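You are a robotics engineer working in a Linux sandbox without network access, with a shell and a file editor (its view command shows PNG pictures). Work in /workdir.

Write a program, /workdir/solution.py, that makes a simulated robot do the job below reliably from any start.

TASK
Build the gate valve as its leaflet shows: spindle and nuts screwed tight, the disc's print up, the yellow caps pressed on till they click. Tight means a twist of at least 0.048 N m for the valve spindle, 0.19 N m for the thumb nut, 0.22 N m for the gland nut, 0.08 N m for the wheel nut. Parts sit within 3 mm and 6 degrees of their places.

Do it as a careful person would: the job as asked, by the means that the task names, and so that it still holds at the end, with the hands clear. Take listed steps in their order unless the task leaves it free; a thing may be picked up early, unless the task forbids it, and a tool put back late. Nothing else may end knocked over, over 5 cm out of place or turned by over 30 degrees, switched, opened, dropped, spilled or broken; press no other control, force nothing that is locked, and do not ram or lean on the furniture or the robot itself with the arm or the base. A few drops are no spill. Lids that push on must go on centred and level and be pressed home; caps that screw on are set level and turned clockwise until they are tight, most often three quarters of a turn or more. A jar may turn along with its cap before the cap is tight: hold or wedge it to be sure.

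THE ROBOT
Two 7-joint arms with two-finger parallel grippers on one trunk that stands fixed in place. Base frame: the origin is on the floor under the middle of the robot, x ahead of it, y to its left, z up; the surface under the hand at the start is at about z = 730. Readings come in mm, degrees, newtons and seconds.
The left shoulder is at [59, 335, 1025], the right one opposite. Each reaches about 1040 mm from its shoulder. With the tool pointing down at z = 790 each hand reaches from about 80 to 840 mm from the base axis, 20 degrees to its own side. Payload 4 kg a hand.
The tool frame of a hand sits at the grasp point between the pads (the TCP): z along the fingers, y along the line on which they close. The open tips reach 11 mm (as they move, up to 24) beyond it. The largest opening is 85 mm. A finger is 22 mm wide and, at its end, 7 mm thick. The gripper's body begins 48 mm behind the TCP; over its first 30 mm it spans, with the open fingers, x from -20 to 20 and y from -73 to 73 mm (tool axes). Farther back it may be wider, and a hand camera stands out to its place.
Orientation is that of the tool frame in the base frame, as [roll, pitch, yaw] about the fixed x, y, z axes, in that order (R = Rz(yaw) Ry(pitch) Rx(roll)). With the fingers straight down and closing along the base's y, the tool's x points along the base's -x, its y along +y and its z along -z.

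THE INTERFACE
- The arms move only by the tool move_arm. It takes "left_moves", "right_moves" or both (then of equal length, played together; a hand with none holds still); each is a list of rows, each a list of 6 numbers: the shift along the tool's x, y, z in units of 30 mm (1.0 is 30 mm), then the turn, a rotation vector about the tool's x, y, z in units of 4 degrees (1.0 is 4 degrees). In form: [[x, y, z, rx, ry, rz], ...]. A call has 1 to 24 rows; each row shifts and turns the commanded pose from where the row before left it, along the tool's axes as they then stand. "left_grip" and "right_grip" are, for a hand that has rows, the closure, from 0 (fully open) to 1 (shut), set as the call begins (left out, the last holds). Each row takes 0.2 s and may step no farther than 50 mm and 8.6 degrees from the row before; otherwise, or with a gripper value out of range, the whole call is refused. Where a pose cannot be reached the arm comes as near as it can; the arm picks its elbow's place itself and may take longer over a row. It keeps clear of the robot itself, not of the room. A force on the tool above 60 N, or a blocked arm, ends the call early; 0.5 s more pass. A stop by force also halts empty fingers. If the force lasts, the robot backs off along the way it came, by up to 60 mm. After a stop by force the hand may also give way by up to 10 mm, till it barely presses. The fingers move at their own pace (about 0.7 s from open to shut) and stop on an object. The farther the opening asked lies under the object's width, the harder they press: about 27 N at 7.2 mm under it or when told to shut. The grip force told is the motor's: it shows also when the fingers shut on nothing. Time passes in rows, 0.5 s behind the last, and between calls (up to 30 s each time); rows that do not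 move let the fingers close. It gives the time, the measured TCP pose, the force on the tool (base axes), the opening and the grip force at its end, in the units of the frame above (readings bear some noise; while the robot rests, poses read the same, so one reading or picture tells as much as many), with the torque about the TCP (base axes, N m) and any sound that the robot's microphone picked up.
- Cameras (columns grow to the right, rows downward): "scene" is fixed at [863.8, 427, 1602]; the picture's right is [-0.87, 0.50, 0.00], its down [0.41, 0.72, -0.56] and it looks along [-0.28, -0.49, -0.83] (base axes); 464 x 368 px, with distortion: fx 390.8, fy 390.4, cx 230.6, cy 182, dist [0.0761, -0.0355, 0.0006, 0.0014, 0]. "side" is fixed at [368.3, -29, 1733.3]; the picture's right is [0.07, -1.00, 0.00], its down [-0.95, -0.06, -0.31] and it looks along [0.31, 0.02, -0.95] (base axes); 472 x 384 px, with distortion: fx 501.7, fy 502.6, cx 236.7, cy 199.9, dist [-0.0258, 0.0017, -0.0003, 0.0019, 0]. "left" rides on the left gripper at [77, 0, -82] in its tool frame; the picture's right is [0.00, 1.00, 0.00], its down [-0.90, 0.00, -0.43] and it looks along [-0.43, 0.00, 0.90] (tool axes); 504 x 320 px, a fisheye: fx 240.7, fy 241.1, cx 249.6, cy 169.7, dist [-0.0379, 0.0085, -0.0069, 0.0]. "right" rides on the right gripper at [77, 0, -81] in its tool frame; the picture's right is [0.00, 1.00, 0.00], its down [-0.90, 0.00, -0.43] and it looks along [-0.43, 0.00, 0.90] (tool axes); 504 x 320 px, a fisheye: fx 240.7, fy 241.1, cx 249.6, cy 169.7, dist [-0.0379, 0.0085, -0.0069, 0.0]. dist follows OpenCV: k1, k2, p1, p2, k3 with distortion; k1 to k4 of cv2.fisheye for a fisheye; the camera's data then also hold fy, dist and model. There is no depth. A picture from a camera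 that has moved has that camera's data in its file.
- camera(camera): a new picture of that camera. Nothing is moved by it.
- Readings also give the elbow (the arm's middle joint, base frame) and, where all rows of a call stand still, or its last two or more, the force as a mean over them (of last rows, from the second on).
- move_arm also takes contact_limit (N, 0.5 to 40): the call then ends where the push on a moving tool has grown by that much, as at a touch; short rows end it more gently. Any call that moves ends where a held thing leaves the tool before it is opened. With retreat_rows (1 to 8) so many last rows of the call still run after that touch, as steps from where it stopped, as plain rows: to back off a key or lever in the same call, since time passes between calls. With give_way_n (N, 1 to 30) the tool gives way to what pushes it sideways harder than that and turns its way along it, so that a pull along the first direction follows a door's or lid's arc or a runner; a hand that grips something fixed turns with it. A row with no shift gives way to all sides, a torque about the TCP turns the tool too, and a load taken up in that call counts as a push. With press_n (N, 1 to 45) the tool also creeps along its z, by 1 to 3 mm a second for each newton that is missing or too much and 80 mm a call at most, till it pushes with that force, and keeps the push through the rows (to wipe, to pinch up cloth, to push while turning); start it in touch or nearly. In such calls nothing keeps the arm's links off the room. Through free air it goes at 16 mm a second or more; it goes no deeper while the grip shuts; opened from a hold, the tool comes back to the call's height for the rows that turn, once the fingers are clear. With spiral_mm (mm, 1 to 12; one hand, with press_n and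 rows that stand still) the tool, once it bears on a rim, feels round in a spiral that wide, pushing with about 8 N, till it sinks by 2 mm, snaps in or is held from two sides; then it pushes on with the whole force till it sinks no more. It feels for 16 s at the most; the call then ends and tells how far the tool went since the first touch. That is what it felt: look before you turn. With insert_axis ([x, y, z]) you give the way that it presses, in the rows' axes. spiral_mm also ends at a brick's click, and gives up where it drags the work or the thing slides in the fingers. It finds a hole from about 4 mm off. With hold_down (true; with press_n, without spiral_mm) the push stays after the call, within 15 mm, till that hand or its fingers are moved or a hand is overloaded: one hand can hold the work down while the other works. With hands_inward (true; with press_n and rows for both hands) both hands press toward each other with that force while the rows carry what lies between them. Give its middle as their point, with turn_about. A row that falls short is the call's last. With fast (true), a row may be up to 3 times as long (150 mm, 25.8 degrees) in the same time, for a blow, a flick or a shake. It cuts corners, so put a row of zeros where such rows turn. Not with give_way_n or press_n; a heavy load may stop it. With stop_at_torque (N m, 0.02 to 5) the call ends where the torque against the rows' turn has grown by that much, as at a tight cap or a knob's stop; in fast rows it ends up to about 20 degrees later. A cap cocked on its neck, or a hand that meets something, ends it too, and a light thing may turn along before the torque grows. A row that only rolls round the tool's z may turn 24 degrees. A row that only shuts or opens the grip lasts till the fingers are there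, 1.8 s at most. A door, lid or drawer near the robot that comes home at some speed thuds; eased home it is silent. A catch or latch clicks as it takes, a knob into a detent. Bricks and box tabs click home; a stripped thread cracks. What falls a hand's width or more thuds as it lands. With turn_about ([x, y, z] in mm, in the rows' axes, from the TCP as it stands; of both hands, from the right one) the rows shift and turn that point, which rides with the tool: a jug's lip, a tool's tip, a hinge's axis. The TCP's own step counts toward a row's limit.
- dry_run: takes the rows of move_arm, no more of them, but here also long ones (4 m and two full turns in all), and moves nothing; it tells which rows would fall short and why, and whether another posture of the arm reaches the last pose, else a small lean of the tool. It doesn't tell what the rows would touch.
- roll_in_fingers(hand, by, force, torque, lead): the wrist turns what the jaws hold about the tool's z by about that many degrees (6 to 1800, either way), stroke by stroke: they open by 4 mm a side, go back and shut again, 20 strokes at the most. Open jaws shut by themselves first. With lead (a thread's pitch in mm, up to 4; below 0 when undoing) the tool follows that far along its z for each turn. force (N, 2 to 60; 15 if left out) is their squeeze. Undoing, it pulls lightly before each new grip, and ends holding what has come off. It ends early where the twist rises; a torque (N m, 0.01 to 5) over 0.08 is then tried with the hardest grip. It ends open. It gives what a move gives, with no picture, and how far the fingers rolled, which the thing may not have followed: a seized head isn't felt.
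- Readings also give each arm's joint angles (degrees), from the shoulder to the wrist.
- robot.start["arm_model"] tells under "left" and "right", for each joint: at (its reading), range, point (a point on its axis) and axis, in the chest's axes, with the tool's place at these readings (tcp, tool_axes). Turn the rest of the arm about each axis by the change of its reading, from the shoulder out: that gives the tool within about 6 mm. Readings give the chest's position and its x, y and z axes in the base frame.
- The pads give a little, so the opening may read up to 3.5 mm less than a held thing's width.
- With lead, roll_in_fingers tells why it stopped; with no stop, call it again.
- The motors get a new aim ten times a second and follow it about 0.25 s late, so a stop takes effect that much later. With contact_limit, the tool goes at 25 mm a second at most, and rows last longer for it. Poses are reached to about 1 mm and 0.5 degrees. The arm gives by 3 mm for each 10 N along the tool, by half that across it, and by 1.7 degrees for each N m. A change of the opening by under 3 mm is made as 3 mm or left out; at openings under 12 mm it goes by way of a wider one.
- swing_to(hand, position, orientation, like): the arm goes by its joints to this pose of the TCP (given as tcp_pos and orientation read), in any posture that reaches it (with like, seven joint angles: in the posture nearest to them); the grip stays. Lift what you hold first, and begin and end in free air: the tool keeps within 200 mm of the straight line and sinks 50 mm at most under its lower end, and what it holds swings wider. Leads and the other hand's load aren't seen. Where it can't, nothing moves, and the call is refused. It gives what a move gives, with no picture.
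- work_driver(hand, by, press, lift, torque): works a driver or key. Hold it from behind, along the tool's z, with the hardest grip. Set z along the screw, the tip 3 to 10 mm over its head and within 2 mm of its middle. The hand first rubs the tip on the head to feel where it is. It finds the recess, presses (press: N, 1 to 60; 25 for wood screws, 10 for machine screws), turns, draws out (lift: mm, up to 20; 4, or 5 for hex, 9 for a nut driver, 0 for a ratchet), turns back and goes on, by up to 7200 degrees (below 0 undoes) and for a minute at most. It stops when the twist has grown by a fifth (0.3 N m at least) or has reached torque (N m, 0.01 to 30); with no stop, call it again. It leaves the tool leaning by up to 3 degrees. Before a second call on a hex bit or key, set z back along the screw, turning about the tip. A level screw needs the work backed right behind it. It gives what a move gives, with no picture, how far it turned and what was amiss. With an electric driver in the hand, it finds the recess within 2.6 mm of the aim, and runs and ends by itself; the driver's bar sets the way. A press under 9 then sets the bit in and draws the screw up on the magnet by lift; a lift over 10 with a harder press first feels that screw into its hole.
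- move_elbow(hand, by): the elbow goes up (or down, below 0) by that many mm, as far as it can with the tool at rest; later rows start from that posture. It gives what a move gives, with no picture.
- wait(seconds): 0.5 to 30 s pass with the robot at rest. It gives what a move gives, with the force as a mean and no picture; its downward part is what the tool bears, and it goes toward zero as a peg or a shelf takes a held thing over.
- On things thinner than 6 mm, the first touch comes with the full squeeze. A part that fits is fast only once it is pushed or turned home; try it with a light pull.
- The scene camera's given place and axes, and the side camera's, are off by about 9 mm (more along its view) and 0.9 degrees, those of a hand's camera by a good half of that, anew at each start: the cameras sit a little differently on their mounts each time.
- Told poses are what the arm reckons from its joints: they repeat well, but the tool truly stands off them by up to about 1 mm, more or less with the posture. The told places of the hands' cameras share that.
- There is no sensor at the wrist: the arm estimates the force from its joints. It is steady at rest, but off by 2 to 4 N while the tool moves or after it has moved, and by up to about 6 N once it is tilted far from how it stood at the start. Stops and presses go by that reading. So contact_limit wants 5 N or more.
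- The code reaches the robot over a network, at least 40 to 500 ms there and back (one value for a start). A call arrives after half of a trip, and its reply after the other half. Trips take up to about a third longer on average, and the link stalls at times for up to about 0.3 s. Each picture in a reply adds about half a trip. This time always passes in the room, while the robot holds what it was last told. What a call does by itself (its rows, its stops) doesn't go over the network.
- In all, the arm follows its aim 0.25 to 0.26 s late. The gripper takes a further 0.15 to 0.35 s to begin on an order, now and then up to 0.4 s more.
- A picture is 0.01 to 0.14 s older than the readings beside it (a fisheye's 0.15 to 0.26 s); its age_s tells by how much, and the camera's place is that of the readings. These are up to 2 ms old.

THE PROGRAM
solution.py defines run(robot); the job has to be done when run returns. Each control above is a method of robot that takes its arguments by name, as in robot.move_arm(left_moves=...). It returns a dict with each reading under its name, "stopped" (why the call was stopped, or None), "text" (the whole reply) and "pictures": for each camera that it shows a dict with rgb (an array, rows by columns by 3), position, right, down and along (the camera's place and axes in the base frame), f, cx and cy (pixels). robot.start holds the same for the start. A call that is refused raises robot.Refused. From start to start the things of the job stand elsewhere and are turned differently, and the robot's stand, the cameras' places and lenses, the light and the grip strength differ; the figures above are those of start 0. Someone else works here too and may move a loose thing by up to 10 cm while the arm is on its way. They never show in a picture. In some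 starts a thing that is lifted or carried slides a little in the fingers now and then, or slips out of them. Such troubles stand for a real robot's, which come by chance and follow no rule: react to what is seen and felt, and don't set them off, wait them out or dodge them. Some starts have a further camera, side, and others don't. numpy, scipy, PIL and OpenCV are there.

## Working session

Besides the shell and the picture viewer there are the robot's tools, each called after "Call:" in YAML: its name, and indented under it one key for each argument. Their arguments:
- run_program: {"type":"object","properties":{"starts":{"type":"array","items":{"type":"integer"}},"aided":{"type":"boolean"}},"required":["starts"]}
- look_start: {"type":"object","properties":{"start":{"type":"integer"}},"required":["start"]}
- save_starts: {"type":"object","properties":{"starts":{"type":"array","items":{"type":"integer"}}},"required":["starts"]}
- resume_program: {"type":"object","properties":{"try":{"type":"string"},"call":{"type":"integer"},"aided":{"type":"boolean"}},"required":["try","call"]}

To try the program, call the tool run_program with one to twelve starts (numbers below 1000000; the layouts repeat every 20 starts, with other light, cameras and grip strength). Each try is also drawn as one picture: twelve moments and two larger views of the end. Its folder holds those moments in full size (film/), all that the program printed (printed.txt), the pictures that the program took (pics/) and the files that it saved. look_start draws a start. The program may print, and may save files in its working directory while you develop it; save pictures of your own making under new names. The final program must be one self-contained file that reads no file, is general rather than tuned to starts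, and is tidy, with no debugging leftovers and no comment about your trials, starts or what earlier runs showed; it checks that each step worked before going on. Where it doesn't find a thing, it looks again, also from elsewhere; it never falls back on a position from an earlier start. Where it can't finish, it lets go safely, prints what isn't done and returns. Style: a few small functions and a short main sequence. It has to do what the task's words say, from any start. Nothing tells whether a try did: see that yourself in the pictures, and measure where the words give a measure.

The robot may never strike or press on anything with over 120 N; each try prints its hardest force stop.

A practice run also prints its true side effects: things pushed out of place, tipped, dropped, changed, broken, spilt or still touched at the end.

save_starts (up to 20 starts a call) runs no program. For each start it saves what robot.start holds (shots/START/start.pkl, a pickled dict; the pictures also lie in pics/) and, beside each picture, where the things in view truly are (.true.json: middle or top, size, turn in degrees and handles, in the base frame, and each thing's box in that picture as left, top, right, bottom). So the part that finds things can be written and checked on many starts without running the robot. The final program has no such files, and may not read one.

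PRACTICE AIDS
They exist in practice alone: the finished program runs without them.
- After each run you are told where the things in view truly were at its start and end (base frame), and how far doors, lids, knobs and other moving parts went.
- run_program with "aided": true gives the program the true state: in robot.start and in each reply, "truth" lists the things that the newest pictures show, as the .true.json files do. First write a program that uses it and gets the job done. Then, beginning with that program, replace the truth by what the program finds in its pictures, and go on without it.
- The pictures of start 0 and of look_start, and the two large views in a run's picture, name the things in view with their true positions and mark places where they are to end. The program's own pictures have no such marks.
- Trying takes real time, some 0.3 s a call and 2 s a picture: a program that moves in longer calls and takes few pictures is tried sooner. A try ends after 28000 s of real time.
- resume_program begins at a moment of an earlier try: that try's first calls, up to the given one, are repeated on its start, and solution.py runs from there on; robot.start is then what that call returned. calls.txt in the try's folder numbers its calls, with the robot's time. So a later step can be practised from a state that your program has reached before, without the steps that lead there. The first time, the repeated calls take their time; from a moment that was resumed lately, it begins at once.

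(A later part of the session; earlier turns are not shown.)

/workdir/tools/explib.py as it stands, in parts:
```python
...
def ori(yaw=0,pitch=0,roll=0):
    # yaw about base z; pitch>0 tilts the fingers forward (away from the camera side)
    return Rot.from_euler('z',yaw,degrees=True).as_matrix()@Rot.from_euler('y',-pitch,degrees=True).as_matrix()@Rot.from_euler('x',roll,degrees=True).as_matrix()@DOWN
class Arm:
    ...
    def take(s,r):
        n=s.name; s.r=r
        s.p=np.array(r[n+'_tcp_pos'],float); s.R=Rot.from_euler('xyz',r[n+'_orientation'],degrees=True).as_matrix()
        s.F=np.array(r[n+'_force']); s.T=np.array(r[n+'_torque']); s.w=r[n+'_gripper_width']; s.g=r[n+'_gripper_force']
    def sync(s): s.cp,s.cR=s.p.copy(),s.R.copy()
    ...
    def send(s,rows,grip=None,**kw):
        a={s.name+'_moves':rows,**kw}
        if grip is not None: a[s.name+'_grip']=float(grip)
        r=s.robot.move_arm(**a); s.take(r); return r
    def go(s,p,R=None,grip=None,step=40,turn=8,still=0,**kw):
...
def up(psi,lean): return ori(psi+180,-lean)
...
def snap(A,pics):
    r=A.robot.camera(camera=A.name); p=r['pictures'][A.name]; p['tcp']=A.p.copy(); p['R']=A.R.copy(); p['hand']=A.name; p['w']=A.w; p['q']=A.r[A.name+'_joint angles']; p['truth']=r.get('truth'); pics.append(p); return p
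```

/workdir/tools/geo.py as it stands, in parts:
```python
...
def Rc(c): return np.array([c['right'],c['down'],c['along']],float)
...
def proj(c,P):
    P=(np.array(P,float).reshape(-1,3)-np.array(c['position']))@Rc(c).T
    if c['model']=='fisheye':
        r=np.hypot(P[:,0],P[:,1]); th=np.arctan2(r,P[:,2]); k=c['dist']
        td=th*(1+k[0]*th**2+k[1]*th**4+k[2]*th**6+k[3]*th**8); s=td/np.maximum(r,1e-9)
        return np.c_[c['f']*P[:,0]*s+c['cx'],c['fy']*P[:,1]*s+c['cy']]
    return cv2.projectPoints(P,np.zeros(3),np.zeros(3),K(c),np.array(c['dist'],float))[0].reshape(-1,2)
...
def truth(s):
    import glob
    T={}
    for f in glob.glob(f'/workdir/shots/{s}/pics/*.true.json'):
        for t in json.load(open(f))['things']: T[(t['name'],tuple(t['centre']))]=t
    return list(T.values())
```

View /workdir/view/a.png

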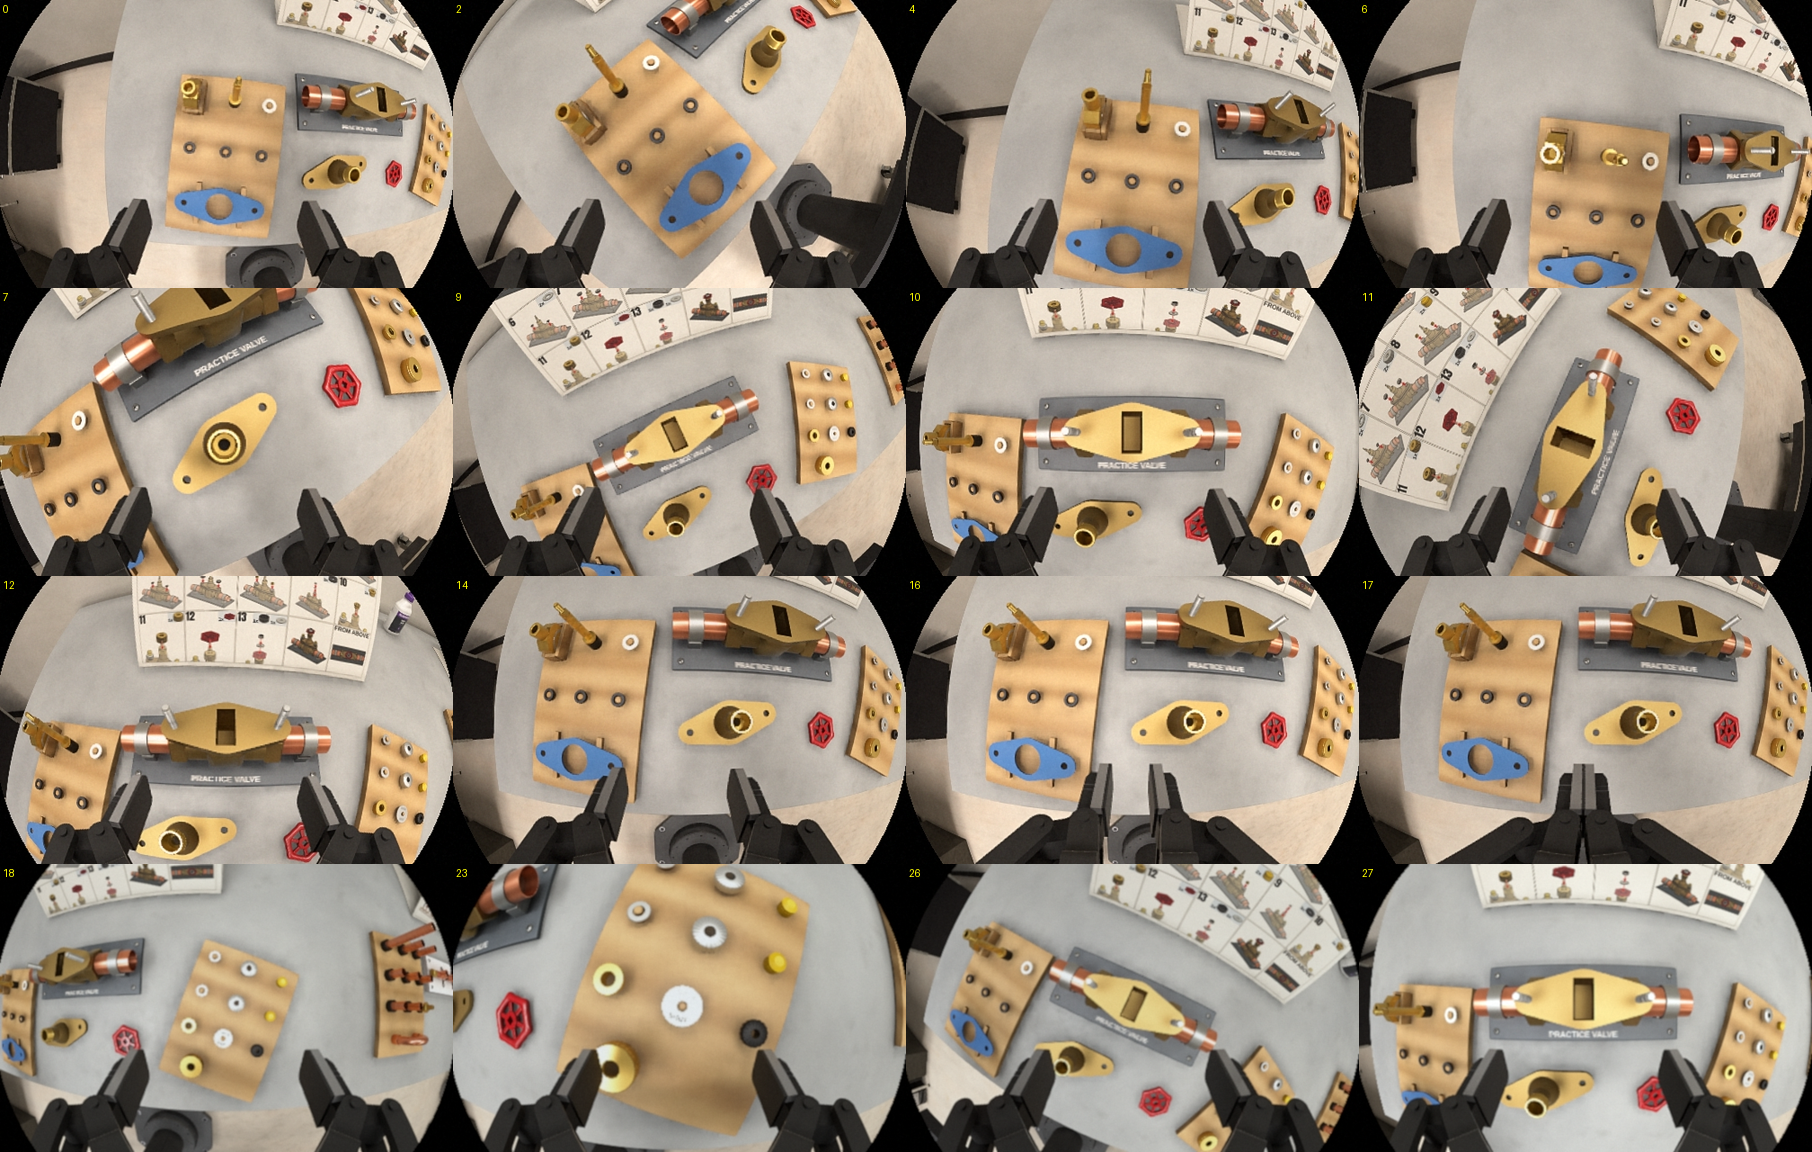

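```bash
cd /workdir; cat > tools/fit.py <<'EOF'
"""offline multi-view edge fitter with free geometry"""
import numpy as np, cv2, pickle
from scipy.spatial.transform import Rotation as Rot
from scipy.optimize import least_squares
from scipy.ndimage import map_coordinates
from geo import *
def corrected(c,e):
    d=dict(c); R=Rc(c); R2=Rot.from_rotvec(np.radians(e[3:])).as_matrix().T@R
    d['position']=np.array(c['position'])+R.T@e[:3]; d['right'],d['down'],d['along']=R2; return d
def circ(x,y,z,r,n=32,a0=0,a1=360):
    a=np.radians(a0+(np.arange(n)+.5)/n*(a1-a0)); return np.c_[x+r*np.cos(a),y+r*np.sin(a),np.full(n,z)],np.c_[-np.sin(a),np.cos(a),np.zeros(n)]
def line(p,q,n=12,m=0.08):
    p,q=np.array(p,float),np.array(q,float); t=np.linspace(m,1-m,n)[:,None]; return p+(q-p)*t,np.tile((q-p)/np.linalg.norm(q-p),(n,1))
def cat(*L): return np.vstack([l[0] for l in L]),np.vstack([l[1] for l in L])
def rect(a,b,z,n=16): 
    c=[(-a,-b,z),(a,-b,z),(a,b,z),(-a,b,z)]; return cat(*[line(c[i],c[(i+1)%4],n) for i in range(4)])
def lozenge(R,r,d,z,n=8):
    a=np.degrees(np.arccos((R-r)/d)); L=[]
    for s in (0,180):
        sg=1 if s==0 else -1
        L.append(circ(0,sg*d,z,r,n,90+s-a,90+s+a))
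        for k in (1,-1):
            u=np.array([k*np.sin(np.radians(a)),sg*np.cos(np.radians(a)),0]); L.append(line(u*R+[0,0,z],u*r+[0,sg*d,z],n,0.05))
    return cat(*L)
def place(m,x,y,z,yaw):
    R=Rot.from_euler('z',yaw,degrees=True).as_matrix(); return m[0]@R.T+[x,y,z],m[1]@R.T
def finger_mask(c):
    g=cv2.GaussianBlur(c['rgb'].max(2),(0,0),1)<60
    n,l=cv2.connectedComponents(g.astype(np.uint8)); ids=set(l[-1])|set(l[:,0])|set(l[:,-1]); ids.discard(0)
    return cv2.dilate(np.isin(l,list(ids)).astype(np.uint8),np.ones((11,11)))>0
def edges(c,P,T,rng,usemask=True):
    if 'fl' not in c: c['fl']=c['rgb'].astype(np.float32); c['mask']=finger_mask(c)
    u=proj(c,P); t=proj(c,P+0.1*T)-u; t/=np.linalg.norm(t,axis=1,keepdims=True)+1e-12; n=np.c_[t[:,1],-t[:,0]]
    s=np.arange(-rng-1.5,rng+1.51,0.25); pr=0
    for k in (-.7,0,.7):
        q=(u[:,None]+n[:,None]*s[None,:,None]+k*t[:,None]).astype(np.float32); pr=pr+cv2.remap(c['fl'],q[...,0],q[...,1],cv2.INTER_CUBIC)/3
    g=np.linalg.norm(pr[:,6:]-pr[:,:-6],axis=2); ss=s[3:-3]
    pk=(g[:,1:-1]>=g[:,:-2])&(g[:,1:-1]>g[:,2:]); sc=np.where(pk,g[:,1:-1]*np.exp(-(ss[1:-1]/rng)**2),0); i=sc.argmax(1)+1; a=np.arange(len(u))
    g0,g1,g2=g[a,i-1],g[a,i],g[a,i+1]; off=ss[i]+0.25*0.5*(g0-g2)/np.minimum(g0-2*g1+g2,-1e-6)
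    ok=(sc.max(1)>12)&(u[:,0]>4)&(u[:,0]<499)&(u[:,1]>4)&(u[:,1]<315)
    if usemask: ok&=~c['mask'][np.clip(u[:,1].astype(int),0,319),np.clip(u[:,0].astype(int),0,503)]
    return u+n*off[:,None],n,ok,np.minimum(g1/60,1)
def solve(pics,feats,par,free,rngs=(6,4,2.5,1.5,1.5),verbose=True):
    """feats: list of (fn(par,cam)->(P,T), view idx list); par: dict name->value; hands' errors 'left0'..'left5'"""
    par=dict(par)
    def cams(p): return [corrected(c,np.array([p.get(c['hand']+str(k),0) for k in range(6)])) for c in pics]
    for c in pics:
        if 'fl' not in c: c['fl']=c['rgb'].astype(np.float32); c['mask']=finger_mask(c)
    for rng in rngs:
        C=cams(par); obs=[]
        for f,views,*o in feats:
            for v in views:
                P,T=f(par,C[v]); m,n,ok,w=edges(C[v],P,T,rng,not o)
                if ok.sum()>3: obs.append((f,v,m[ok],n[ok],ok,w[ok]))
        def res(x):
            p={**par,**dict(zip(free,x))}; C=cams(p)
            return np.concatenate([((proj(C[v],f(p,C[v])[0][ok])-m)*n).sum(1)*w for f,v,m,n,ok,w in obs]+[(x-x0)*0.01])
        x0=np.array([par.get(k,0) for k in free],float)
        r=least_squares(res,x0,loss='cauchy',f_scale=max(.3,rng/6),max_nfev=8,x_scale='jac'); par.update(zip(free,r.x))
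        if verbose: print(rng,len(r.fun),'med',np.median(abs(r.fun)).round(3))
    return par,cams(par)
def draw(C,feats,par,v,s=3,box=None):
    im=cv2.resize(C[v]['rgb'],None,fx=s,fy=s,interpolation=cv2.INTER_CUBIC)
    for f,views,*o in feats:
        if v in views:
            for u in proj(C[v],f(par,C[v])[0]): cv2.circle(im,(int((u[0]+.5)*s),int((u[1]+.5)*s)),1,(0,255,0),-1)
    return im if box is None else im[box[1]*s:box[3]*s,box[0]*s:box[2]*s]
def grid(c,x,y,yaw,z,hx,hy,res,step=10):
    xs=np.arange(hx,-hx,-res); ys=np.arange(hy,-hy,-res); X,Y=np.meshgrid(xs,ys,indexing='ij'); a=np.radians(yaw)
    uv=proj(c,np.c_[x+X.ravel()*np.cos(a)-Y.ravel()*np.sin(a),y+X.ravel()*np.sin(a)+Y.ravel()*np.cos(a),np.full(X.size,z)]).astype(np.float32)
    im=cv2.remap(c['rgb'],uv[:,0].reshape(X.shape),uv[:,1].reshape(X.shape),cv2.INTER_CUBIC)
    if step:
      for gx in np.arange(-(hx//step),hx//step+1)*step:
        for gy in np.arange(-(hy//step),hy//step+1)*step:
            cv2.circle(im,(int(round((hy-gy)/res)),int(round((hx-gx)/res))),1,(0,255,0) if gx%(5*step)==0 and gy%(5*step)==0 else (0,90,255),-1)
    return im
def save(ims,name,cols=None):
    from PIL import Image
    cols=cols or len(ims); h=max(i.shape[0] for i in ims); w=max(i.shape[1] for i in ims); W=np.zeros((h*((len(ims)+cols-1)//cols),w*cols,3),np.uint8)
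    for k,i in enumerate(ims): W[(k//cols)*h:(k//cols)*h+i.shape[0],(k%cols)*w:(k%cols)*w+i.shape[1]]=i
    Image.fromarray(W).save('/workdir/view/'+name)
EOF
cat > tools/m1.py <<'EOF'
from fit import *
P=pickle.load(open('/workdir/runs/006_start0/cal.pkl','rb'))
for i in (0,5,20,25): c=P[i]; print(c['hand'],(c['R'].T@(c['position']-c['tcp'])).round(2),(Rc(c)@c['R']).round(4).tolist())
save([grid(P[3],650,230,-6,748,135,90,.45),grid(P[21],650,-298,-20,748,135,90,.45),grid(P[10],725,-20,90,820,135,90,.45)],'a.png')
EOF
cd tools; python3 m1.py
```

```text
left [ 76.57  -0.56 -80.92] [[0.0019, 1.0, 0.0005], [-0.9024, 0.002, -0.431], [-0.431, 0.0002, 0.9024]]
left [ 76.75  -0.54 -81.14] [[0.0018, 1.0, 0.0002], [-0.9023, 0.0017, -0.4311], [-0.4311, 0.0006, 0.9023]]
right [ 76.55   0.71 -81.21] [[0.0015, 1.0, -0.0007], [-0.9028, 0.0011, -0.43], [-0.43, 0.0014, 0.9028]]
right [ 75.97  -0.19 -81.16] [[0.0014, 1.0, 0.0015], [-0.9022, 0.0019, -0.4313], [-0.4312, -0.0008, 0.9022]]
```

View /workdir/view/a.png

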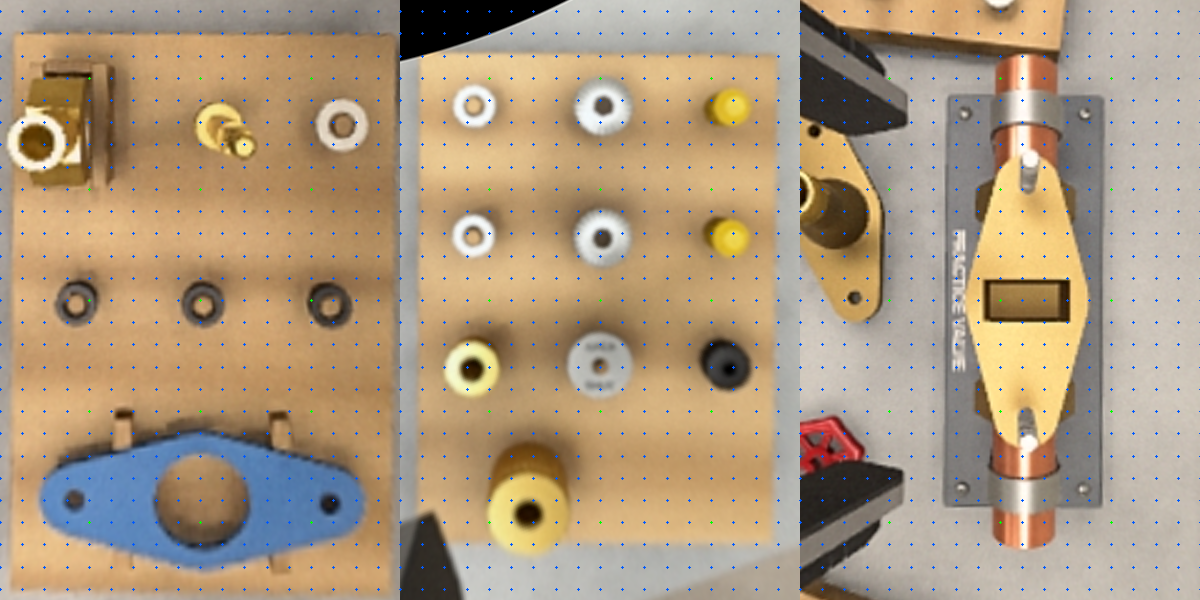

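```bash
cd /workdir/tools; cat > m2.py <<'EOF'
from fit import *
np.set_printoptions(suppress=True,precision=2,linewidth=150)
for names,ref in [(['gate wedge','thrust washer','bonnet gasket','packing ring','valve spindle'],'bonnet gasket'),(['bonnet washer','packing gland','wheel disc','thumb nut','stud cap'],'wheel disc')]:
    A=[]
    for s in range(20):
        T=[t for t in truth(s) if t['name'] in names]; r=[t for t in T if t['name']==ref][0]; a=np.radians(r['yaw']+90); R=np.array([[np.cos(a),-np.sin(a)],[np.sin(a),np.cos(a)]])
        L=sorted([(t['name'],*((np.array(t['centre'][:2])-r['centre'][:2])@R)) for t in T],key=lambda t:(t[0],round(t[1]/27),t[2])); A.append([l[1:] for l in L])
    A=np.array(A); M=A.mean(0)
    for it in range(3):
        B=[]
        for a in A:
            a0=a-a.mean(0); m0=M-M.mean(0); U,S,Vt=np.linalg.svd(a0.T@m0); B.append(a0@U@Vt+M.mean(0))
        M=np.mean(B,0)
    for l,m,sd in zip(L,M,np.std(B,0)): print(l[0],m,sd)
P=pickle.load(open('/workdir/runs/006_start0/cal.pkl','rb'))
for c in P[24:]: print(c['hand'],(c['R'].T@(c['position']-c['tcp'])).round(2),c['position'],c['tcp'])
EOF
python3 m2.py
```

```text
bonnet gasket [-0. -0.] [0.2  0.21]
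gate wedge [158.54  54.88] [0.3  0.31]
packing ring [ 83.05 -54.06] [0.24 0.32]
packing ring [83.04  0.01] [0.2  0.29]
packing ring [82.96 53.99] [0.22 0.22]
thrust washer [160.04 -58.05] [0.25 0.26]
valve spindle [160.01  -5.08] [0.25 0.3 ]
bonnet washer [55.05 54.03] [0.21 0.28]
bonnet washer [110.12  54.04] [0.22 0.26]
packing gland [ 0.1  54.08] [0.21 0.24]
stud cap [110.05 -54.  ] [0.26 0.27]
thumb nut [55.04 -0.06] [0.27 0.29]
thumb nut [110.19  -0.05] [0.29 0.24]
wheel disc [-0.  0.] [0.25 0.2 ]
right [ 76.02   0.48 -81.4 ] [ 705.2 -320.1  905.3] [ 670.7 -319.9  799.4]
right [ 75.97  -0.19 -81.16] [ 611.2 -121.6  888.4] [ 578.6 -133.6  782.8]
right [ 76.21   0.15 -81.6 ] [ 730.5  -19.2 1078.2] [698.9 -33.7 972.1]
right [ 76.42  -0.   -81.46] [ 730.2  -20.2 1018.7] [695.  -20.  912.7]
right [ 76.14  -0.29 -81.31] [ 717.2  -51.9 1014.9] [711.6 -66.4 904.6]
right [ 75.79   0.28 -81.74] [ 640.9  -20.2 1009.5] [654.8 -19.8 898.9]
right [ 76.12   0.22 -81.09] [ 611.5 -140.1 1018.5] [ 576.6 -139.7  912.9]
right [ 76.25   0.32 -81.14] [ 611.5 -140.1 1018.6] [ 576.5 -139.6  912.9]
right [ 76.25   0.32 -81.14] [ 611.5 -140.1 1018.6] [ 576.5 -139.6  912.9]
right [ 76.25   0.32 -81.14] [ 611.5 -140.1 1018.6] [ 576.5 -139.6  912.9]
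right [ 76.25   0.32 -81.14] [ 611.5 -140.1 1018.6] [ 576.5 -139.6  912.9]
```

```bash
cd /workdir/tools; cat > m3.py <<'EOF'
from fit import *
np.set_printoptions(suppress=True,precision=2,linewidth=150)
P=pickle.load(open('/workdir/runs/006_start0/cal.pkl','rb'))
par=dict(ax=571,ay=238,aa=-6,az=748,aX=82,aL=120,aW=82,gR=30,gr=14,gd=55,gh=21,gs=4.7,rr=9,tr=11,
 bx=622,by=-288,ba=-20,bz=748,bX=27,bL=105,bW=78,dr=14,wr=9,nr=12.5,nh=4,lr=11.5,lh=5.5,Nx=-55,Ny=30,Nz=768,Nr=17,Nh=5.5,
 vx=730,vy=-20,va=0,vz=820,vR=30,vr=14,vd=55,sa=21,sb=10,pz=736,pa=45,pb=120,
 ox=621,oy=33,oa=14,oz=738,oR=30,orr=14,od=55,oh=5)
A=lambda f:(lambda p,c:place(f(p),p['ax'],p['ay'],p['az']-748,p['aa']))
B=lambda f:(lambda p,c:place(f(p),p['bx'],p['by'],p['bz']-748,p['ba']))
V=lambda f:(lambda p,c:place(f(p),p['vx'],p['vy'],0,p['va']))
O=lambda f:(lambda p,c:place(f(p),p['ox'],p['oy'],0,p['oa']))
la=[0,1,2,3,4,5,6,13]; rb=[18,19,20,21,22,23,24]; vv=[9,10,11,12,26,27,28,29]
F=[(A(lambda p:place(rect(p['aL'],p['aW'],748),p['aX'],0,0,0)),la),
(A(lambda p:cat(lozenge(p['gR'],p['gr'],p['gd'],760),circ(0,0,760,p['gh']),circ(0,p['gd'],760,p['gs'],16),circ(0,-p['gd'],760,p['gs'],16))),la),
(A(lambda p:cat(*[circ(83,y,760,p['rr'],16) for y in (-54,0,54)],circ(160,-58,759,p['tr'],24))),la),
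(B(lambda p:place(rect(p['bL'],p['bW'],748),p['bX'],0,0,0)),rb),
(B(lambda p:cat(circ(0,0,758,p['dr']),circ(55,54,758,p['wr']),circ(110,54,758,p['wr']),circ(55,0,762,p['nh'],16),circ(110,0,762,p['nh'],16),circ(0,54,761,p['lr']),circ(0,54,761,p['lh'],16))),rb),
(B(lambda p:cat(circ(p['Nx'],p['Ny'],p['Nz'],p['Nr']),circ(p['Nx'],p['Ny'],p['Nz'],p['Nh'],16))),rb[:-1]),
(V(lambda p:cat(lozenge(p['vR'],p['vr'],p['vd'],p['vz']),rect(p['sa'],p['sb'],p['vz'],8))),vv),
(V(lambda p:rect(p['pa'],p['pb'],p['pz'])),vv),
(O(lambda p:cat(lozenge(p['oR'],p['orr'],p['od'],p['oz']),circ(0,p['od'],p['oz'],p['oh'],16),circ(0,-p['od'],p['oz'],p['oh'],16))),[7,8,13,30])]
cam=[h+str(k) for h in('left','right') for k in range(6)]
if __name__=='__main__':
    par.update(left2=0,right2=0)
    par,C=solve(P,F,par,cam+['vx','vy','vz'],rngs=(12,8,5))
    par,C=solve(P,F,par,list(par),rngs=(6,4,3,2,1.5,1.5))
    print({k:round(float(v),2) for k,v in par.items()}); pickle.dump(par,open('par.pkl','wb'))
    save([draw(C,F,par,v,2,(100,0,400,280)) for v in (1,5,8,19,23,29)],'a.png',3)
EOF
time python3 m3.py
```

```text
12 5143 med 1.543
8 5101 med 0.756
5 4934 med 0.577
6 5053 med 0.318
4 4941 med 0.202
3 4948 med 0.19
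2 4918 med 0.18
1.5 4889 med 0.176
1.5 4889 med 0.176
{'ax': 571.0, 'ay': 238.55, 'aa': -6.14, 'az': 747.25, 'aX': 83.75, 'aL': 115.47, 'aW': 84.47, 'gR': 29.02, 'gr': 14.92, 'gd': 54.03, 'gh': 20.41, 'gs': 4.27, 'rr': 8.91, 'tr': 10.87, 'bx': 620.85, 'by': -288.6, 'ba': -20.38, 'bz': 747.25, 'bX': 28.68, 'bL': 105.69, 'bW': 79.7, 'dr': 13.82, 'wr': 8.72, 'nr': 12.5, 'nh': 3.86, 'lr': 11.11, 'lh': 5.04, 'Nx': -55.08, 'Ny': 30.09, 'Nz': 768.1, 'Nr': 16.43, 'Nh': 5.65, 'vx': 739.6, 'vy': -20.21, 'va': 0.04, 'vz': 805.58, 'vR': 29.49, 'vr': 15.28, 'vd': 54.73, 'sa': 20.57, 'sb': 9.91, 'pz': 734.88, 'pa': 50.33, 'pb': 113.99, 'ox': 620.36, 'oy': 34.1, 'oa': 14.19, 'oz': 737.15, 'oR': 29.22, 'orr': 15.17, 'od': 54.21, 'oh': 4.22, 'left2': 3.27, 'right2': 4.8, 'left0': 1.09, 'left1': -3.48, 'left3': -0.25, 'left4': -0.36, 'left5': -0.46, 'right0': -0.03, 'right1': 4.11, 'right3': -0.41, 'right4': 0.22, 'right5': 0.1}
real	1m20.343s
user	1m7.133s
sys	0m0.442s
```

View /workdir/view/a.png

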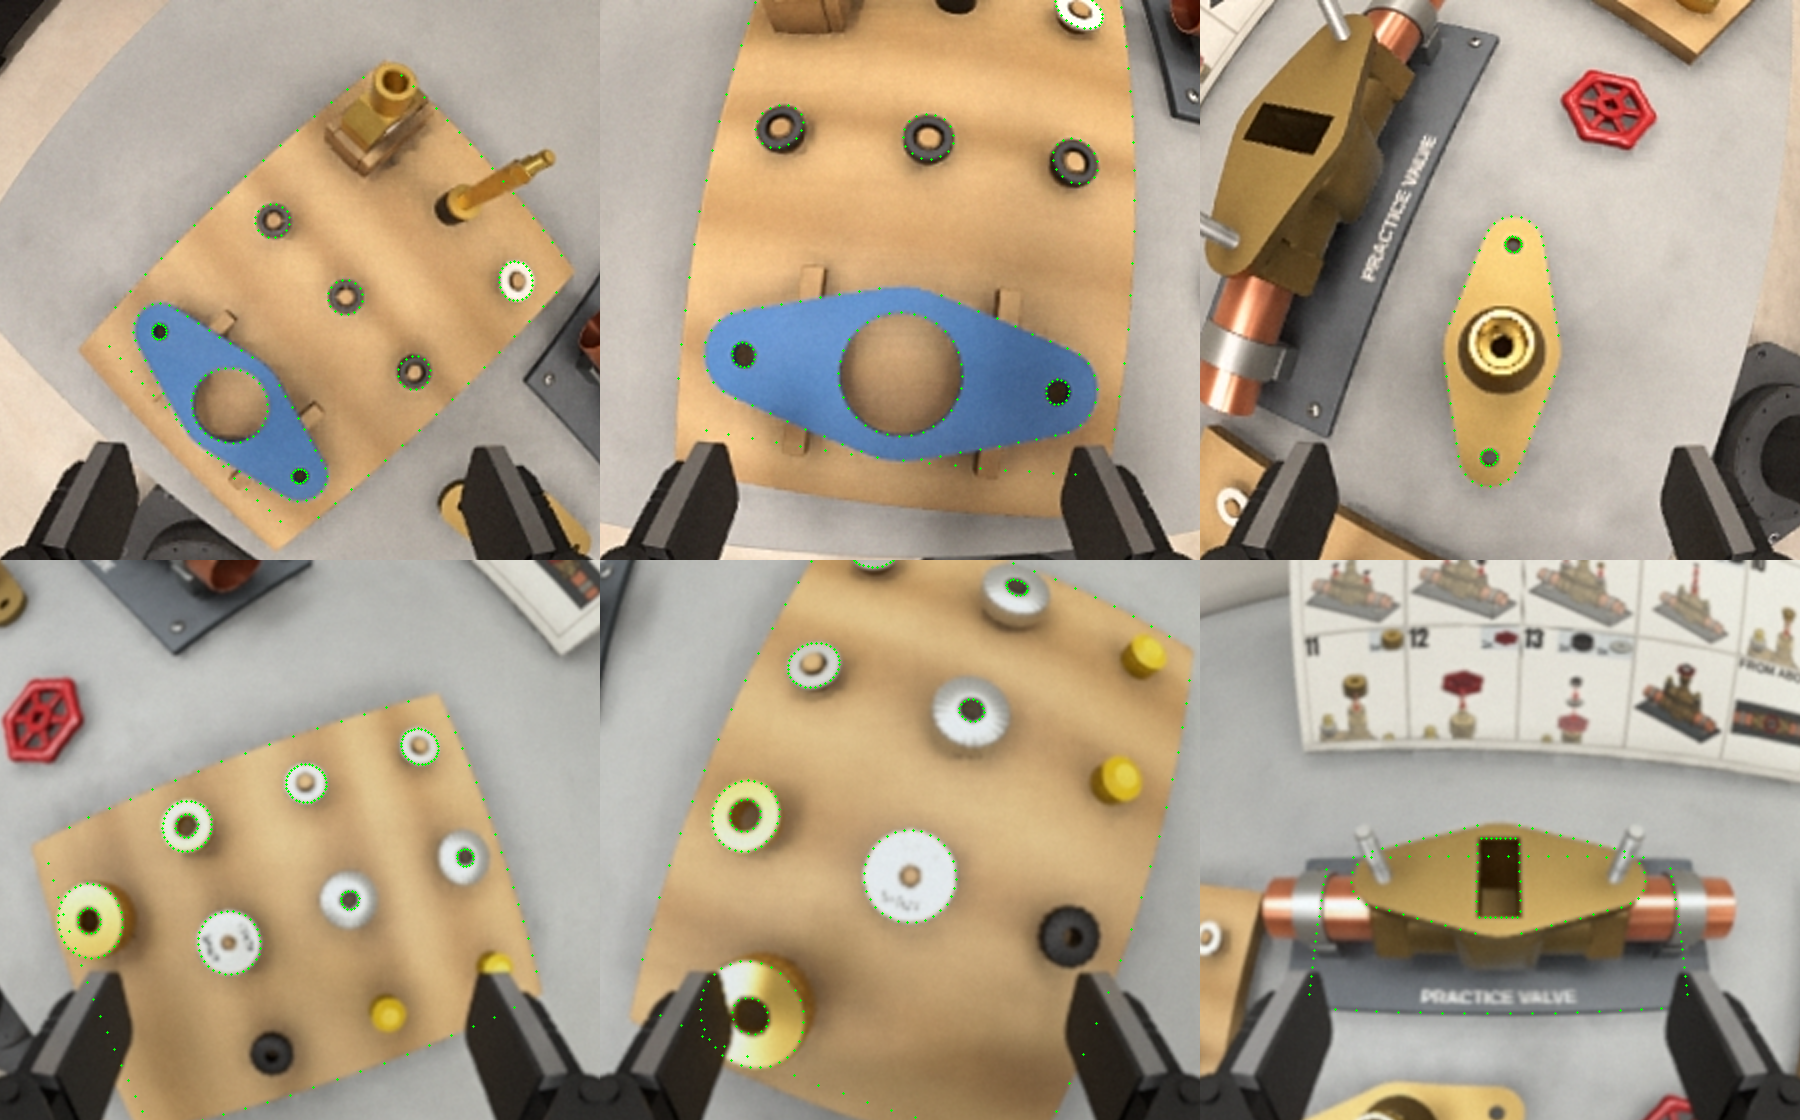

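```bash
cd /workdir/tools; cat > m4.py <<'EOF'
from m3 import *
par=pickle.load(open('par.pkl','rb')); par.update(aX=75,aL=125,bX=25,bL=110,pb=125,pz=736)
par,C=solve(P,F,par,['aX','aL','bX','bL','pb','pa','pz'],rngs=(5,3),verbose=False)
par,C=solve(P,F,par,list(par),rngs=(2,1.5))
print({k:round(float(v),2) for k,v in par.items()}); pickle.dump(par,open('par2.pkl','wb'))
Q=pickle.load(open('/workdir/runs/005_start0/parts.pkl','rb'))
E=lambda c:corrected(c,np.array([par[c['hand']+str(k)] for k in range(6)]))
def side(c,x,y,z0,z1,hw,res):
    # picture on the vertical plane through (x,y) facing the camera
    d=np.array([x,y])-c['position'][:2]; d/=np.linalg.norm(d); t=np.array([d[1],-d[0]])
    zs=np.arange(z1,z0,-res); us=np.arange(-hw,hw,res); Z,U=np.meshgrid(zs,us,indexing='ij')
    uv=proj(c,np.c_[x+U.ravel()*t[0],y+U.ravel()*t[1],Z.ravel()]).astype(np.float32)
    im=cv2.remap(c['rgb'],uv[:,0].reshape(Z.shape),uv[:,1].reshape(Z.shape),cv2.INTER_CUBIC)
    for z in range(int(z0)//10*10+10,int(z1),10):
        r=int((z1-z)/res); cv2.putText(im,str(z),(0,r+4),0,.4,(0,0,255),1)
        for u in range(-int(hw)//5*5+15,int(hw),5): cv2.circle(im,(int((u+hw)/res),r),1,(0,255,0) if u==0 else (0,90,255),-1)
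    return im
T=lambda X,Y:place((np.array([[X,Y,0.]]),np.zeros((1,3))),par['ax'],par['ay'],0,par['aa'])[0][0,:2]
save([side(E(Q[3]),*T(160,-5),740,875,25,.16),side(E(Q[3]),*T(160,55),740,875,30,.16),side(E(Q[8]),par['ox'],par['oy'],715,850,35,.16),side(E(Q[17]),par['vx'],par['vy']+54,725,860,25,.16)],'a.png')
EOF
time python3 m4.py
```

```text
2 5113 med 0.178
1.5 5082 med 0.176
{'ax': 571.04, 'ay': 238.55, 'aa': -6.15, 'az': 747.18, 'aX': 74.79, 'aL': 124.46, 'aW': 84.52, 'gR': 29.01, 'gr': 14.94, 'gd': 54.03, 'gh': 20.41, 'gs': 4.28, 'rr': 8.92, 'tr': 10.87, 'bx': 620.87, 'by': -288.58, 'ba': -20.38, 'bz': 747.24, 'bX': 24.81, 'bL': 109.57, 'bW': 79.74, 'dr': 13.82, 'wr': 8.72, 'nr': 12.5, 'nh': 3.86, 'lr': 11.11, 'lh': 5.06, 'Nx': -55.1, 'Ny': 30.1, 'Nz': 768.1, 'Nr': 16.43, 'Nh': 5.66, 'vx': 739.64, 'vy': -20.17, 'va': 0.03, 'vz': 805.54, 'vR': 29.48, 'vr': 15.3, 'vd': 54.65, 'sa': 20.58, 'sb': 9.93, 'pz': 734.47, 'pa': 50.38, 'pb': 131.02, 'ox': 620.4, 'oy': 34.07, 'oa': 14.18, 'oz': 737.29, 'oR': 29.2, 'orr': 15.17, 'od': 54.17, 'oh': 4.22, 'left2': 3.28, 'right2': 4.8, 'left0': 1.0, 'left1': -3.48, 'left3': -0.24, 'left4': -0.33, 'left5': -0.45, 'right0': 0.05, 'right1': 4.12, 'right3': -0.4, 'right4': 0.19, 'right5': 0.09}
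real	0m19.441s
user	0m19.396s
sys	0m0.401s
```

View /workdir/view/a.png

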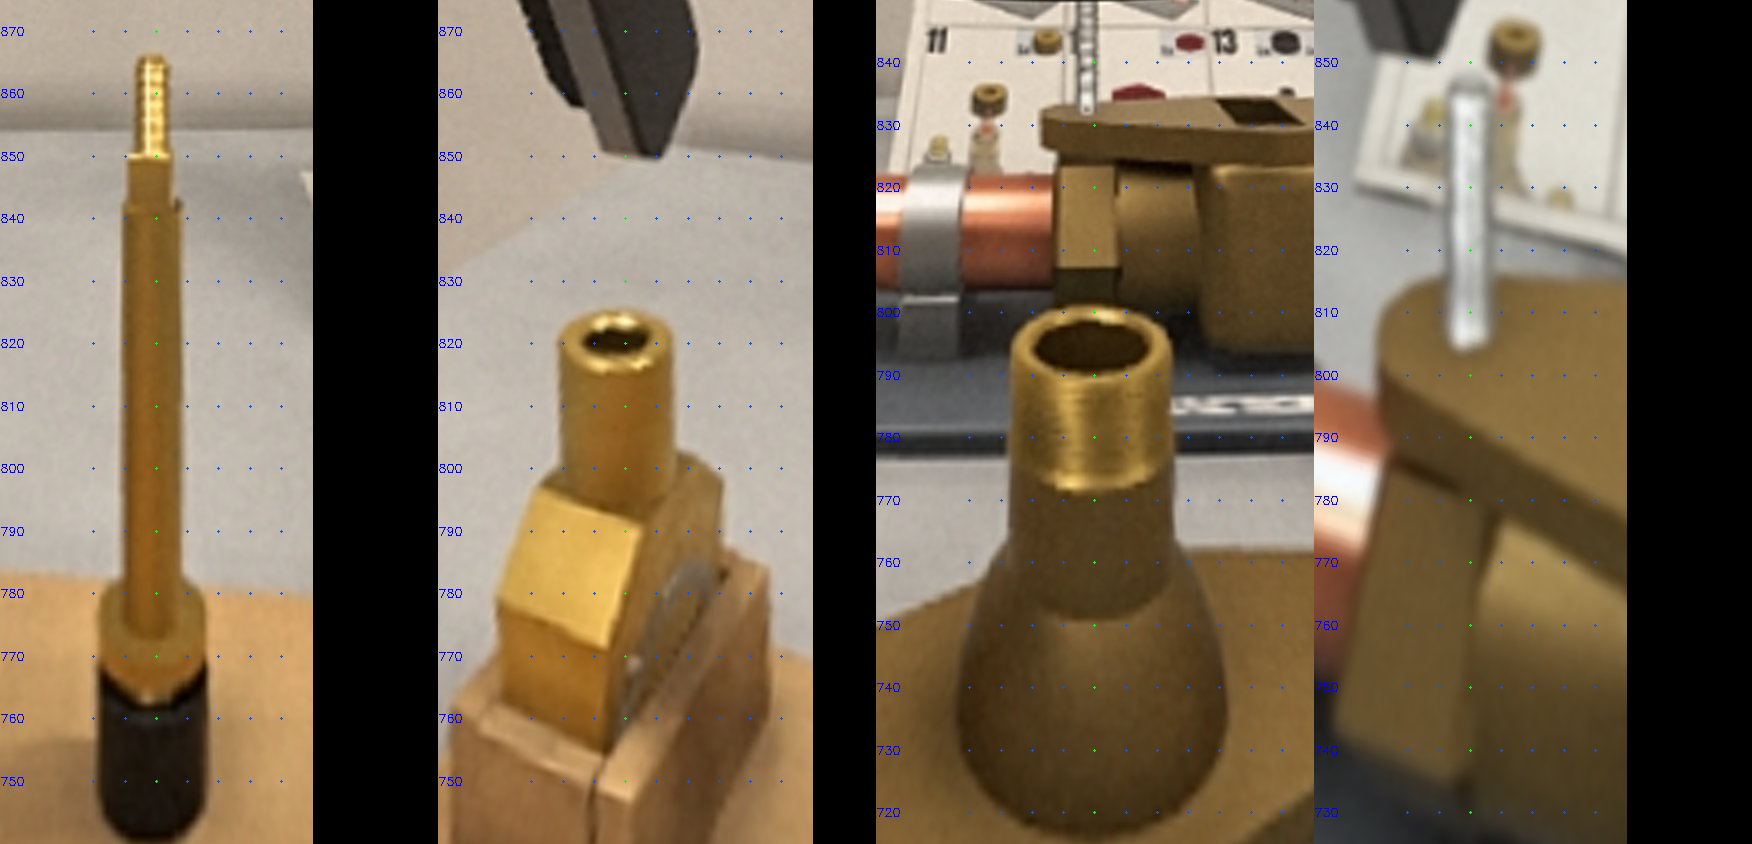

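```bash
cd /workdir; cat >> tools/explib.py <<'EOF'
STD={'stopped','text','time_s','pictures','chest position','chest axes','truth'}
def extra(r): return {k:v for k,v in r.items() if k not in STD and not k.startswith(('left_','right_','left j','right j')) }
def log(A,tag,depth=0):
    r=A.r; p=A.p+A.R[:,2]*depth
    f=lambda v,n:' '.join(f'{a:.{n}f}' for a in v)
    odd=[l for l in r['text'].split('\n') if not l.startswith(('left','right','chest','time'))]
    print(f"{tag}: t{r['time_s']:.0f} p[{f(p,1)}] F[{f(A.F,1)}] T[{f(A.T,2)}] w{A.w} g{A.g}",r['stopped'] or '',*odd)
def mv(A,pt,R=None,depth=0,fix=0,w=None,**k):
    """move so that the point `depth` along the tool's z is at pt; deltas from the measured pose"""
    R=A.R if R is None else R
    p=np.array(pt,float)-R[:,2]*depth
    if w is not None: k['grip']=1-w/85
    A.sync(); r=A.go(p,R,**k)
    for i in range(fix):
        if np.linalg.norm(A.p-p)<0.2 and Rot.from_matrix(A.R.T@R).magnitude()<0.003: break
        A.sync(); r=A.go(p,R)
    return r
def grip(A,w): return A.send([[0.]*6],grip=1-w/85)
def rz(a): return Rot.from_euler('z',a,degrees=True).as_matrix()
def spin(A,ang,depth,dz=0,per=8,**k):
    """turn about the vertical through the point `depth` along the tool z; ang>0 is counter-clockwise"""
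    n=int(np.ceil(abs(ang)/per)); u=A.R.T@[0,0,1.]
    return A.send([[*map(float,u*dz/n/30),*map(float,u*ang/n/4)]]*n,turn_about=[0,0,depth],**k)
def tru(A,name):
    r=A.robot.camera(camera='side'); print('   ',[(t['centre'],t['yaw'],t['tilt']) for t in r.get('truth',[]) if t['name']==name])
def TA(X,Y,z): return np.array([571.04,238.55,z])+rz(-6.15)@[X,Y,0]
def TB(X,Y,z): return np.array([620.87,-288.58,z])+rz(-20.38)@[X,Y,0]
def VV(Y,z,X=0): return np.array([739.64+X,-20.17+Y,z])
EOF
cat > solution.py <<'EOF'
import sys, os
sys.path.insert(0,'/workdir/tools')
from explib import *
def run(robot):
    R=Arm(robot,'right'); L=Arm(robot,'left')
    pics=[]; D=10
    A=L
    A.go([480,300,1000],ori(90)); A.go([560,280,950],up(0,25))
    Q=up(-6.15,25)
    mv(A,TA(157.8,55,850),Q,D,w=34,fix=2); log(A,'over',D); A.take(robot.wait(seconds=1)); log(A,'wait',D); snap(A,pics)
    mv(A,TA(157.8,55,812),Q,D,fix=2); log(A,'at',D); snap(A,pics)
    grip(A,0); log(A,'grip',D); snap(A,pics)
    mv(A,TA(157.8,55,900),Q,D,step=15); log(A,'lift',D); tru(A,'gate wedge')
    Q=up(0,25)
    mv(A,TA(60,55,900),Q,D); mv(A,VV(100,920,-60),Q,D);  mv(A,VV(0,920),Q,D); mv(A,VV(0,877),Q,D,fix=2); log(A,'above',D); snap(A,pics); tru(A,'gate wedge')
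    mv(A,VV(0,800),Q,D,step=5,contact_limit=6); log(A,'in',D); snap(A,pics); tru(A,'gate wedge')
    grip(A,30); log(A,'open',D); mv(A,VV(0,900),Q,D); snap(A,pics); tru(A,'gate wedge')
    Q=up(-6.15,25)
    mv(A,TA(160,-5,900),Q,D,w=24);mv(A,TA(160,-5,880),Q,D,fix=2); snap(A,pics)
    mv(A,TA(160,-5,832),Q,D,fix=2,step=15); log(A,'at',D)
    grip(A,0); log(A,'grip',D); snap(A,pics)
    mv(A,TA(160,-5,950),Q,D,step=15); log(A,'lift',D); tru(A,'valve spindle')
    Q=up(15,25)
    mv(A,VV(0,950),Q,D); mv(A,VV(0,915),Q,D,fix=2); log(A,'above',D); snap(A,pics); tru(A,'valve spindle')
    mv(A,VV(0,870),Q,D,step=4,contact_limit=5); log(A,'in',D); snap(A,pics); tru(A,'valve spindle')
    pickle.dump(pics,open('p.pkl','wb'))
EOF
```

```text
(no output)
```

Call:
run_program:
  starts: [0]
  aided: true

```text
start 0: the program ran to its end; ended at 61 s after 51 calls; force stops 0; side effects: gv stem is still touched; picture: runs/007_start0/film.png
truly, at the start (base frame, mm): gate wedge middle [735.0, 276.0, 785.0], turned -96.0 degrees; thrust washer middle [724.0, 163.0, 757.0], turned -96.0 degrees; bonnet gasket middle [571.0, 238.0, 758.0], turned -96.0 degrees; valve bonnet middle [621.0, 33.0, 762.0], turned -76.0 degrees; bonnet washer middle [744.0, -276.0, 757.0], turned -110.0 degrees; bonnet washer middle [692.0, -257.0, 757.0], turned -110.0 degrees; packing ring middle [660.0, 283.0, 757.0], turned -96.0 degrees; packing ring middle [654.0, 229.0, 757.0], turned -96.0 degrees; packing ring middle [648.0, 176.0, 757.0], turned -96.0 degrees; packing gland middle [640.0, -238.0, 754.0], turned -110.0 degrees; spare handwheel middle [611.0, -122.0, 734.0], turned -49.0 degrees; wheel disc middle [622.0, -288.0, 757.0], turned -110.0 degrees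; valve spindle middle [730.0, 216.0, 807.0], turned -96.0 degrees; thumb nut middle [725.0, -326.0, 755.0], turned -110.0 degrees; stud cap middle [706.0, -377.0, 755.0], turned -110.0 degrees; thumb nut middle [673.0, -307.0, 755.0], turned -110.0 degrees
truly, at the end (base frame, mm): gate wedge middle [740.0, -20.0, 787.0], turned -90.0 degrees; thrust washer middle [724.0, 163.0, 757.0], turned -96.0 degrees; bonnet gasket middle [571.0, 238.0, 758.0], turned -96.0 degrees; valve bonnet middle [621.0, 33.0, 762.0], turned -76.0 degrees; bonnet washer middle [744.0, -276.0, 757.0], turned -110.0 degrees; bonnet washer middle [692.0, -257.0, 757.0], turned -110.0 degrees; packing ring middle [660.0, 283.0, 757.0], turned -96.0 degrees; packing ring middle [654.0, 229.0, 757.0], turned -96.0 degrees; packing ring middle [648.0, 176.0, 757.0], turned -96.0 degrees; packing gland middle [640.0, -238.0, 754.0], turned -110.0 degrees; spare handwheel middle [611.0, -122.0, 734.0], turned -49.0 degrees; wheel disc middle [622.0, -288.0, 757.0], turned -110.0 degrees; valve spindle middle [739.0, -20.0, 873.0], turned -75.0 degrees; thumb nut middle [725.0, -326.0, 755.0], turned -110.0 degrees; stud cap middle [706.0, -377.0, 755.0], turned -110.0 degrees; thumb nut middle [673.0, -307.0, 755.0], turned -110.0 degrees
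over: t10 p[734.2 276.5 849.9] F[0.6 1.4 2.1] T[-0.25 -0.06 -0.22] w33.7 g0.1 
wait: t12 p[734.1 276.4 849.6] F[0.3 1.3 1.8] T[-0.23 -0.07 -0.24] w33.7 g0.1 
at: t16 p[733.4 276.0 811.8] F[2.4 1.1 1.4] T[-0.24 0.20 -0.18] w33.7 g0.0 
grip: t18 p[733.4 276.1 811.8] F[2.3 1.3 1.5] T[-0.27 0.17 -0.23] w18.9 g26.5 
lift: t20 p[733.4 276.1 899.3] F[-0.2 3.0 -0.8] T[-0.47 -0.16 -0.29] w18.9 g26.8 
    [([735.0, 276.0, 873.0], -96.0, 3)]
above: t28 p[739.4 -19.4 877.1] F[1.4 0.9 -1.1] T[-0.13 0.05 -0.03] w18.9 g26.8 
    [([741.0, -19.0, 850.0], -90.0, 3)]
in: t32 p[738.6 -20.0 848.2] F[-4.2 2.1 0.4] T[-0.39 -0.26 -0.16] w18.9 g26.8 stopped in row 8 (left hand): the force on the tool changed by as much as was asked; the commanded pose now lies on the row's line, as far along as the tool got stopped in row 8 (left hand): the force on the tool changed by as much as was asked; the commanded pose now lies on the row's line, as far along as the tool got
    [([740.0, -20.0, 821.0], -90.0, 2)]
open: t34 p[739.7 -20.2 848.4] F[-2.7 1.0 4.1] T[-0.25 -0.30 -0.09] w30.3 g0.1 
    [([740.0, -21.0, 787.0], -90.0, 1)]
at: t47 p[730.5 216.7 832.1] F[-1.4 0.8 0.8] T[-0.16 -0.40 -0.10] w23.7 g0.2 
grip: t48 p[730.6 216.6 832.1] F[-1.4 0.7 0.9] T[-0.20 -0.40 -0.12] w10.0 g26.4 
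lift: t51 p[729.0 216.6 949.5] F[-1.6 -0.3 1.8] T[0.05 -0.27 -0.03] w10.0 g26.3 
    [([728.0, 216.0, 925.0], -96.0, 0)]
above: t57 p[739.5 -20.3 915.3] F[0.5 3.2 -0.6] T[-0.45 -0.09 -0.36] w10.0 g27.1 
    [([739.0, -20.0, 890.0], -75.0, 0)]
in: t60 p[739.9 -20.1 898.3] F[0.0 2.1 4.8] T[-0.41 0.02 -0.21] w10.0 g27.0 stopped in row 6 (left hand): the force on the tool changed by as much as was asked; the commanded pose now lies on the row's line, as far along as the tool got stopped in row 6 (left hand): the force on the tool changed by as much as was asked; the commanded pose now lies on the row's line, as far along as the tool got
    [([739.0, -20.0, 873.0], -75.0, 0)]
```

```bash
cd /workdir; sed -i "s/,r\['stopped'\] or '',\*odd)/,*[o[:130] for o in odd])/" tools/explib.py; tail -3 runs/007_start0/calls.txt
cat > solution.py <<'EOF'
import sys, os
sys.path.insert(0,'/workdir/tools')
from explib import *
def run(robot):
    L=Arm(robot,'left'); A=L; A.take(robot.wait(seconds=.5)); A.sync()
    pics=[]; D=10
    log(A,'start',D)
    for k in range(10):
        spin(A,-85,D,dz=-0.6); log(A,f'cw{k}',D)
        if k%2==0 or k==9: tru(A,'valve spindle')
        grip(A,18); spin(A,85,D); 
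        z=(A.p+A.R[:,2]*D)[2]
        mv(A,VV(0,z),up(15,25),D); log(A,'  back',D)
        grip(A,0)
    snap(A,pics)
    pickle.dump(pics,open('p.pkl','wb'))
EOF
```

```text
49 59.8 s move_arm
50 60.0 s camera
51 60.5 s camera
```

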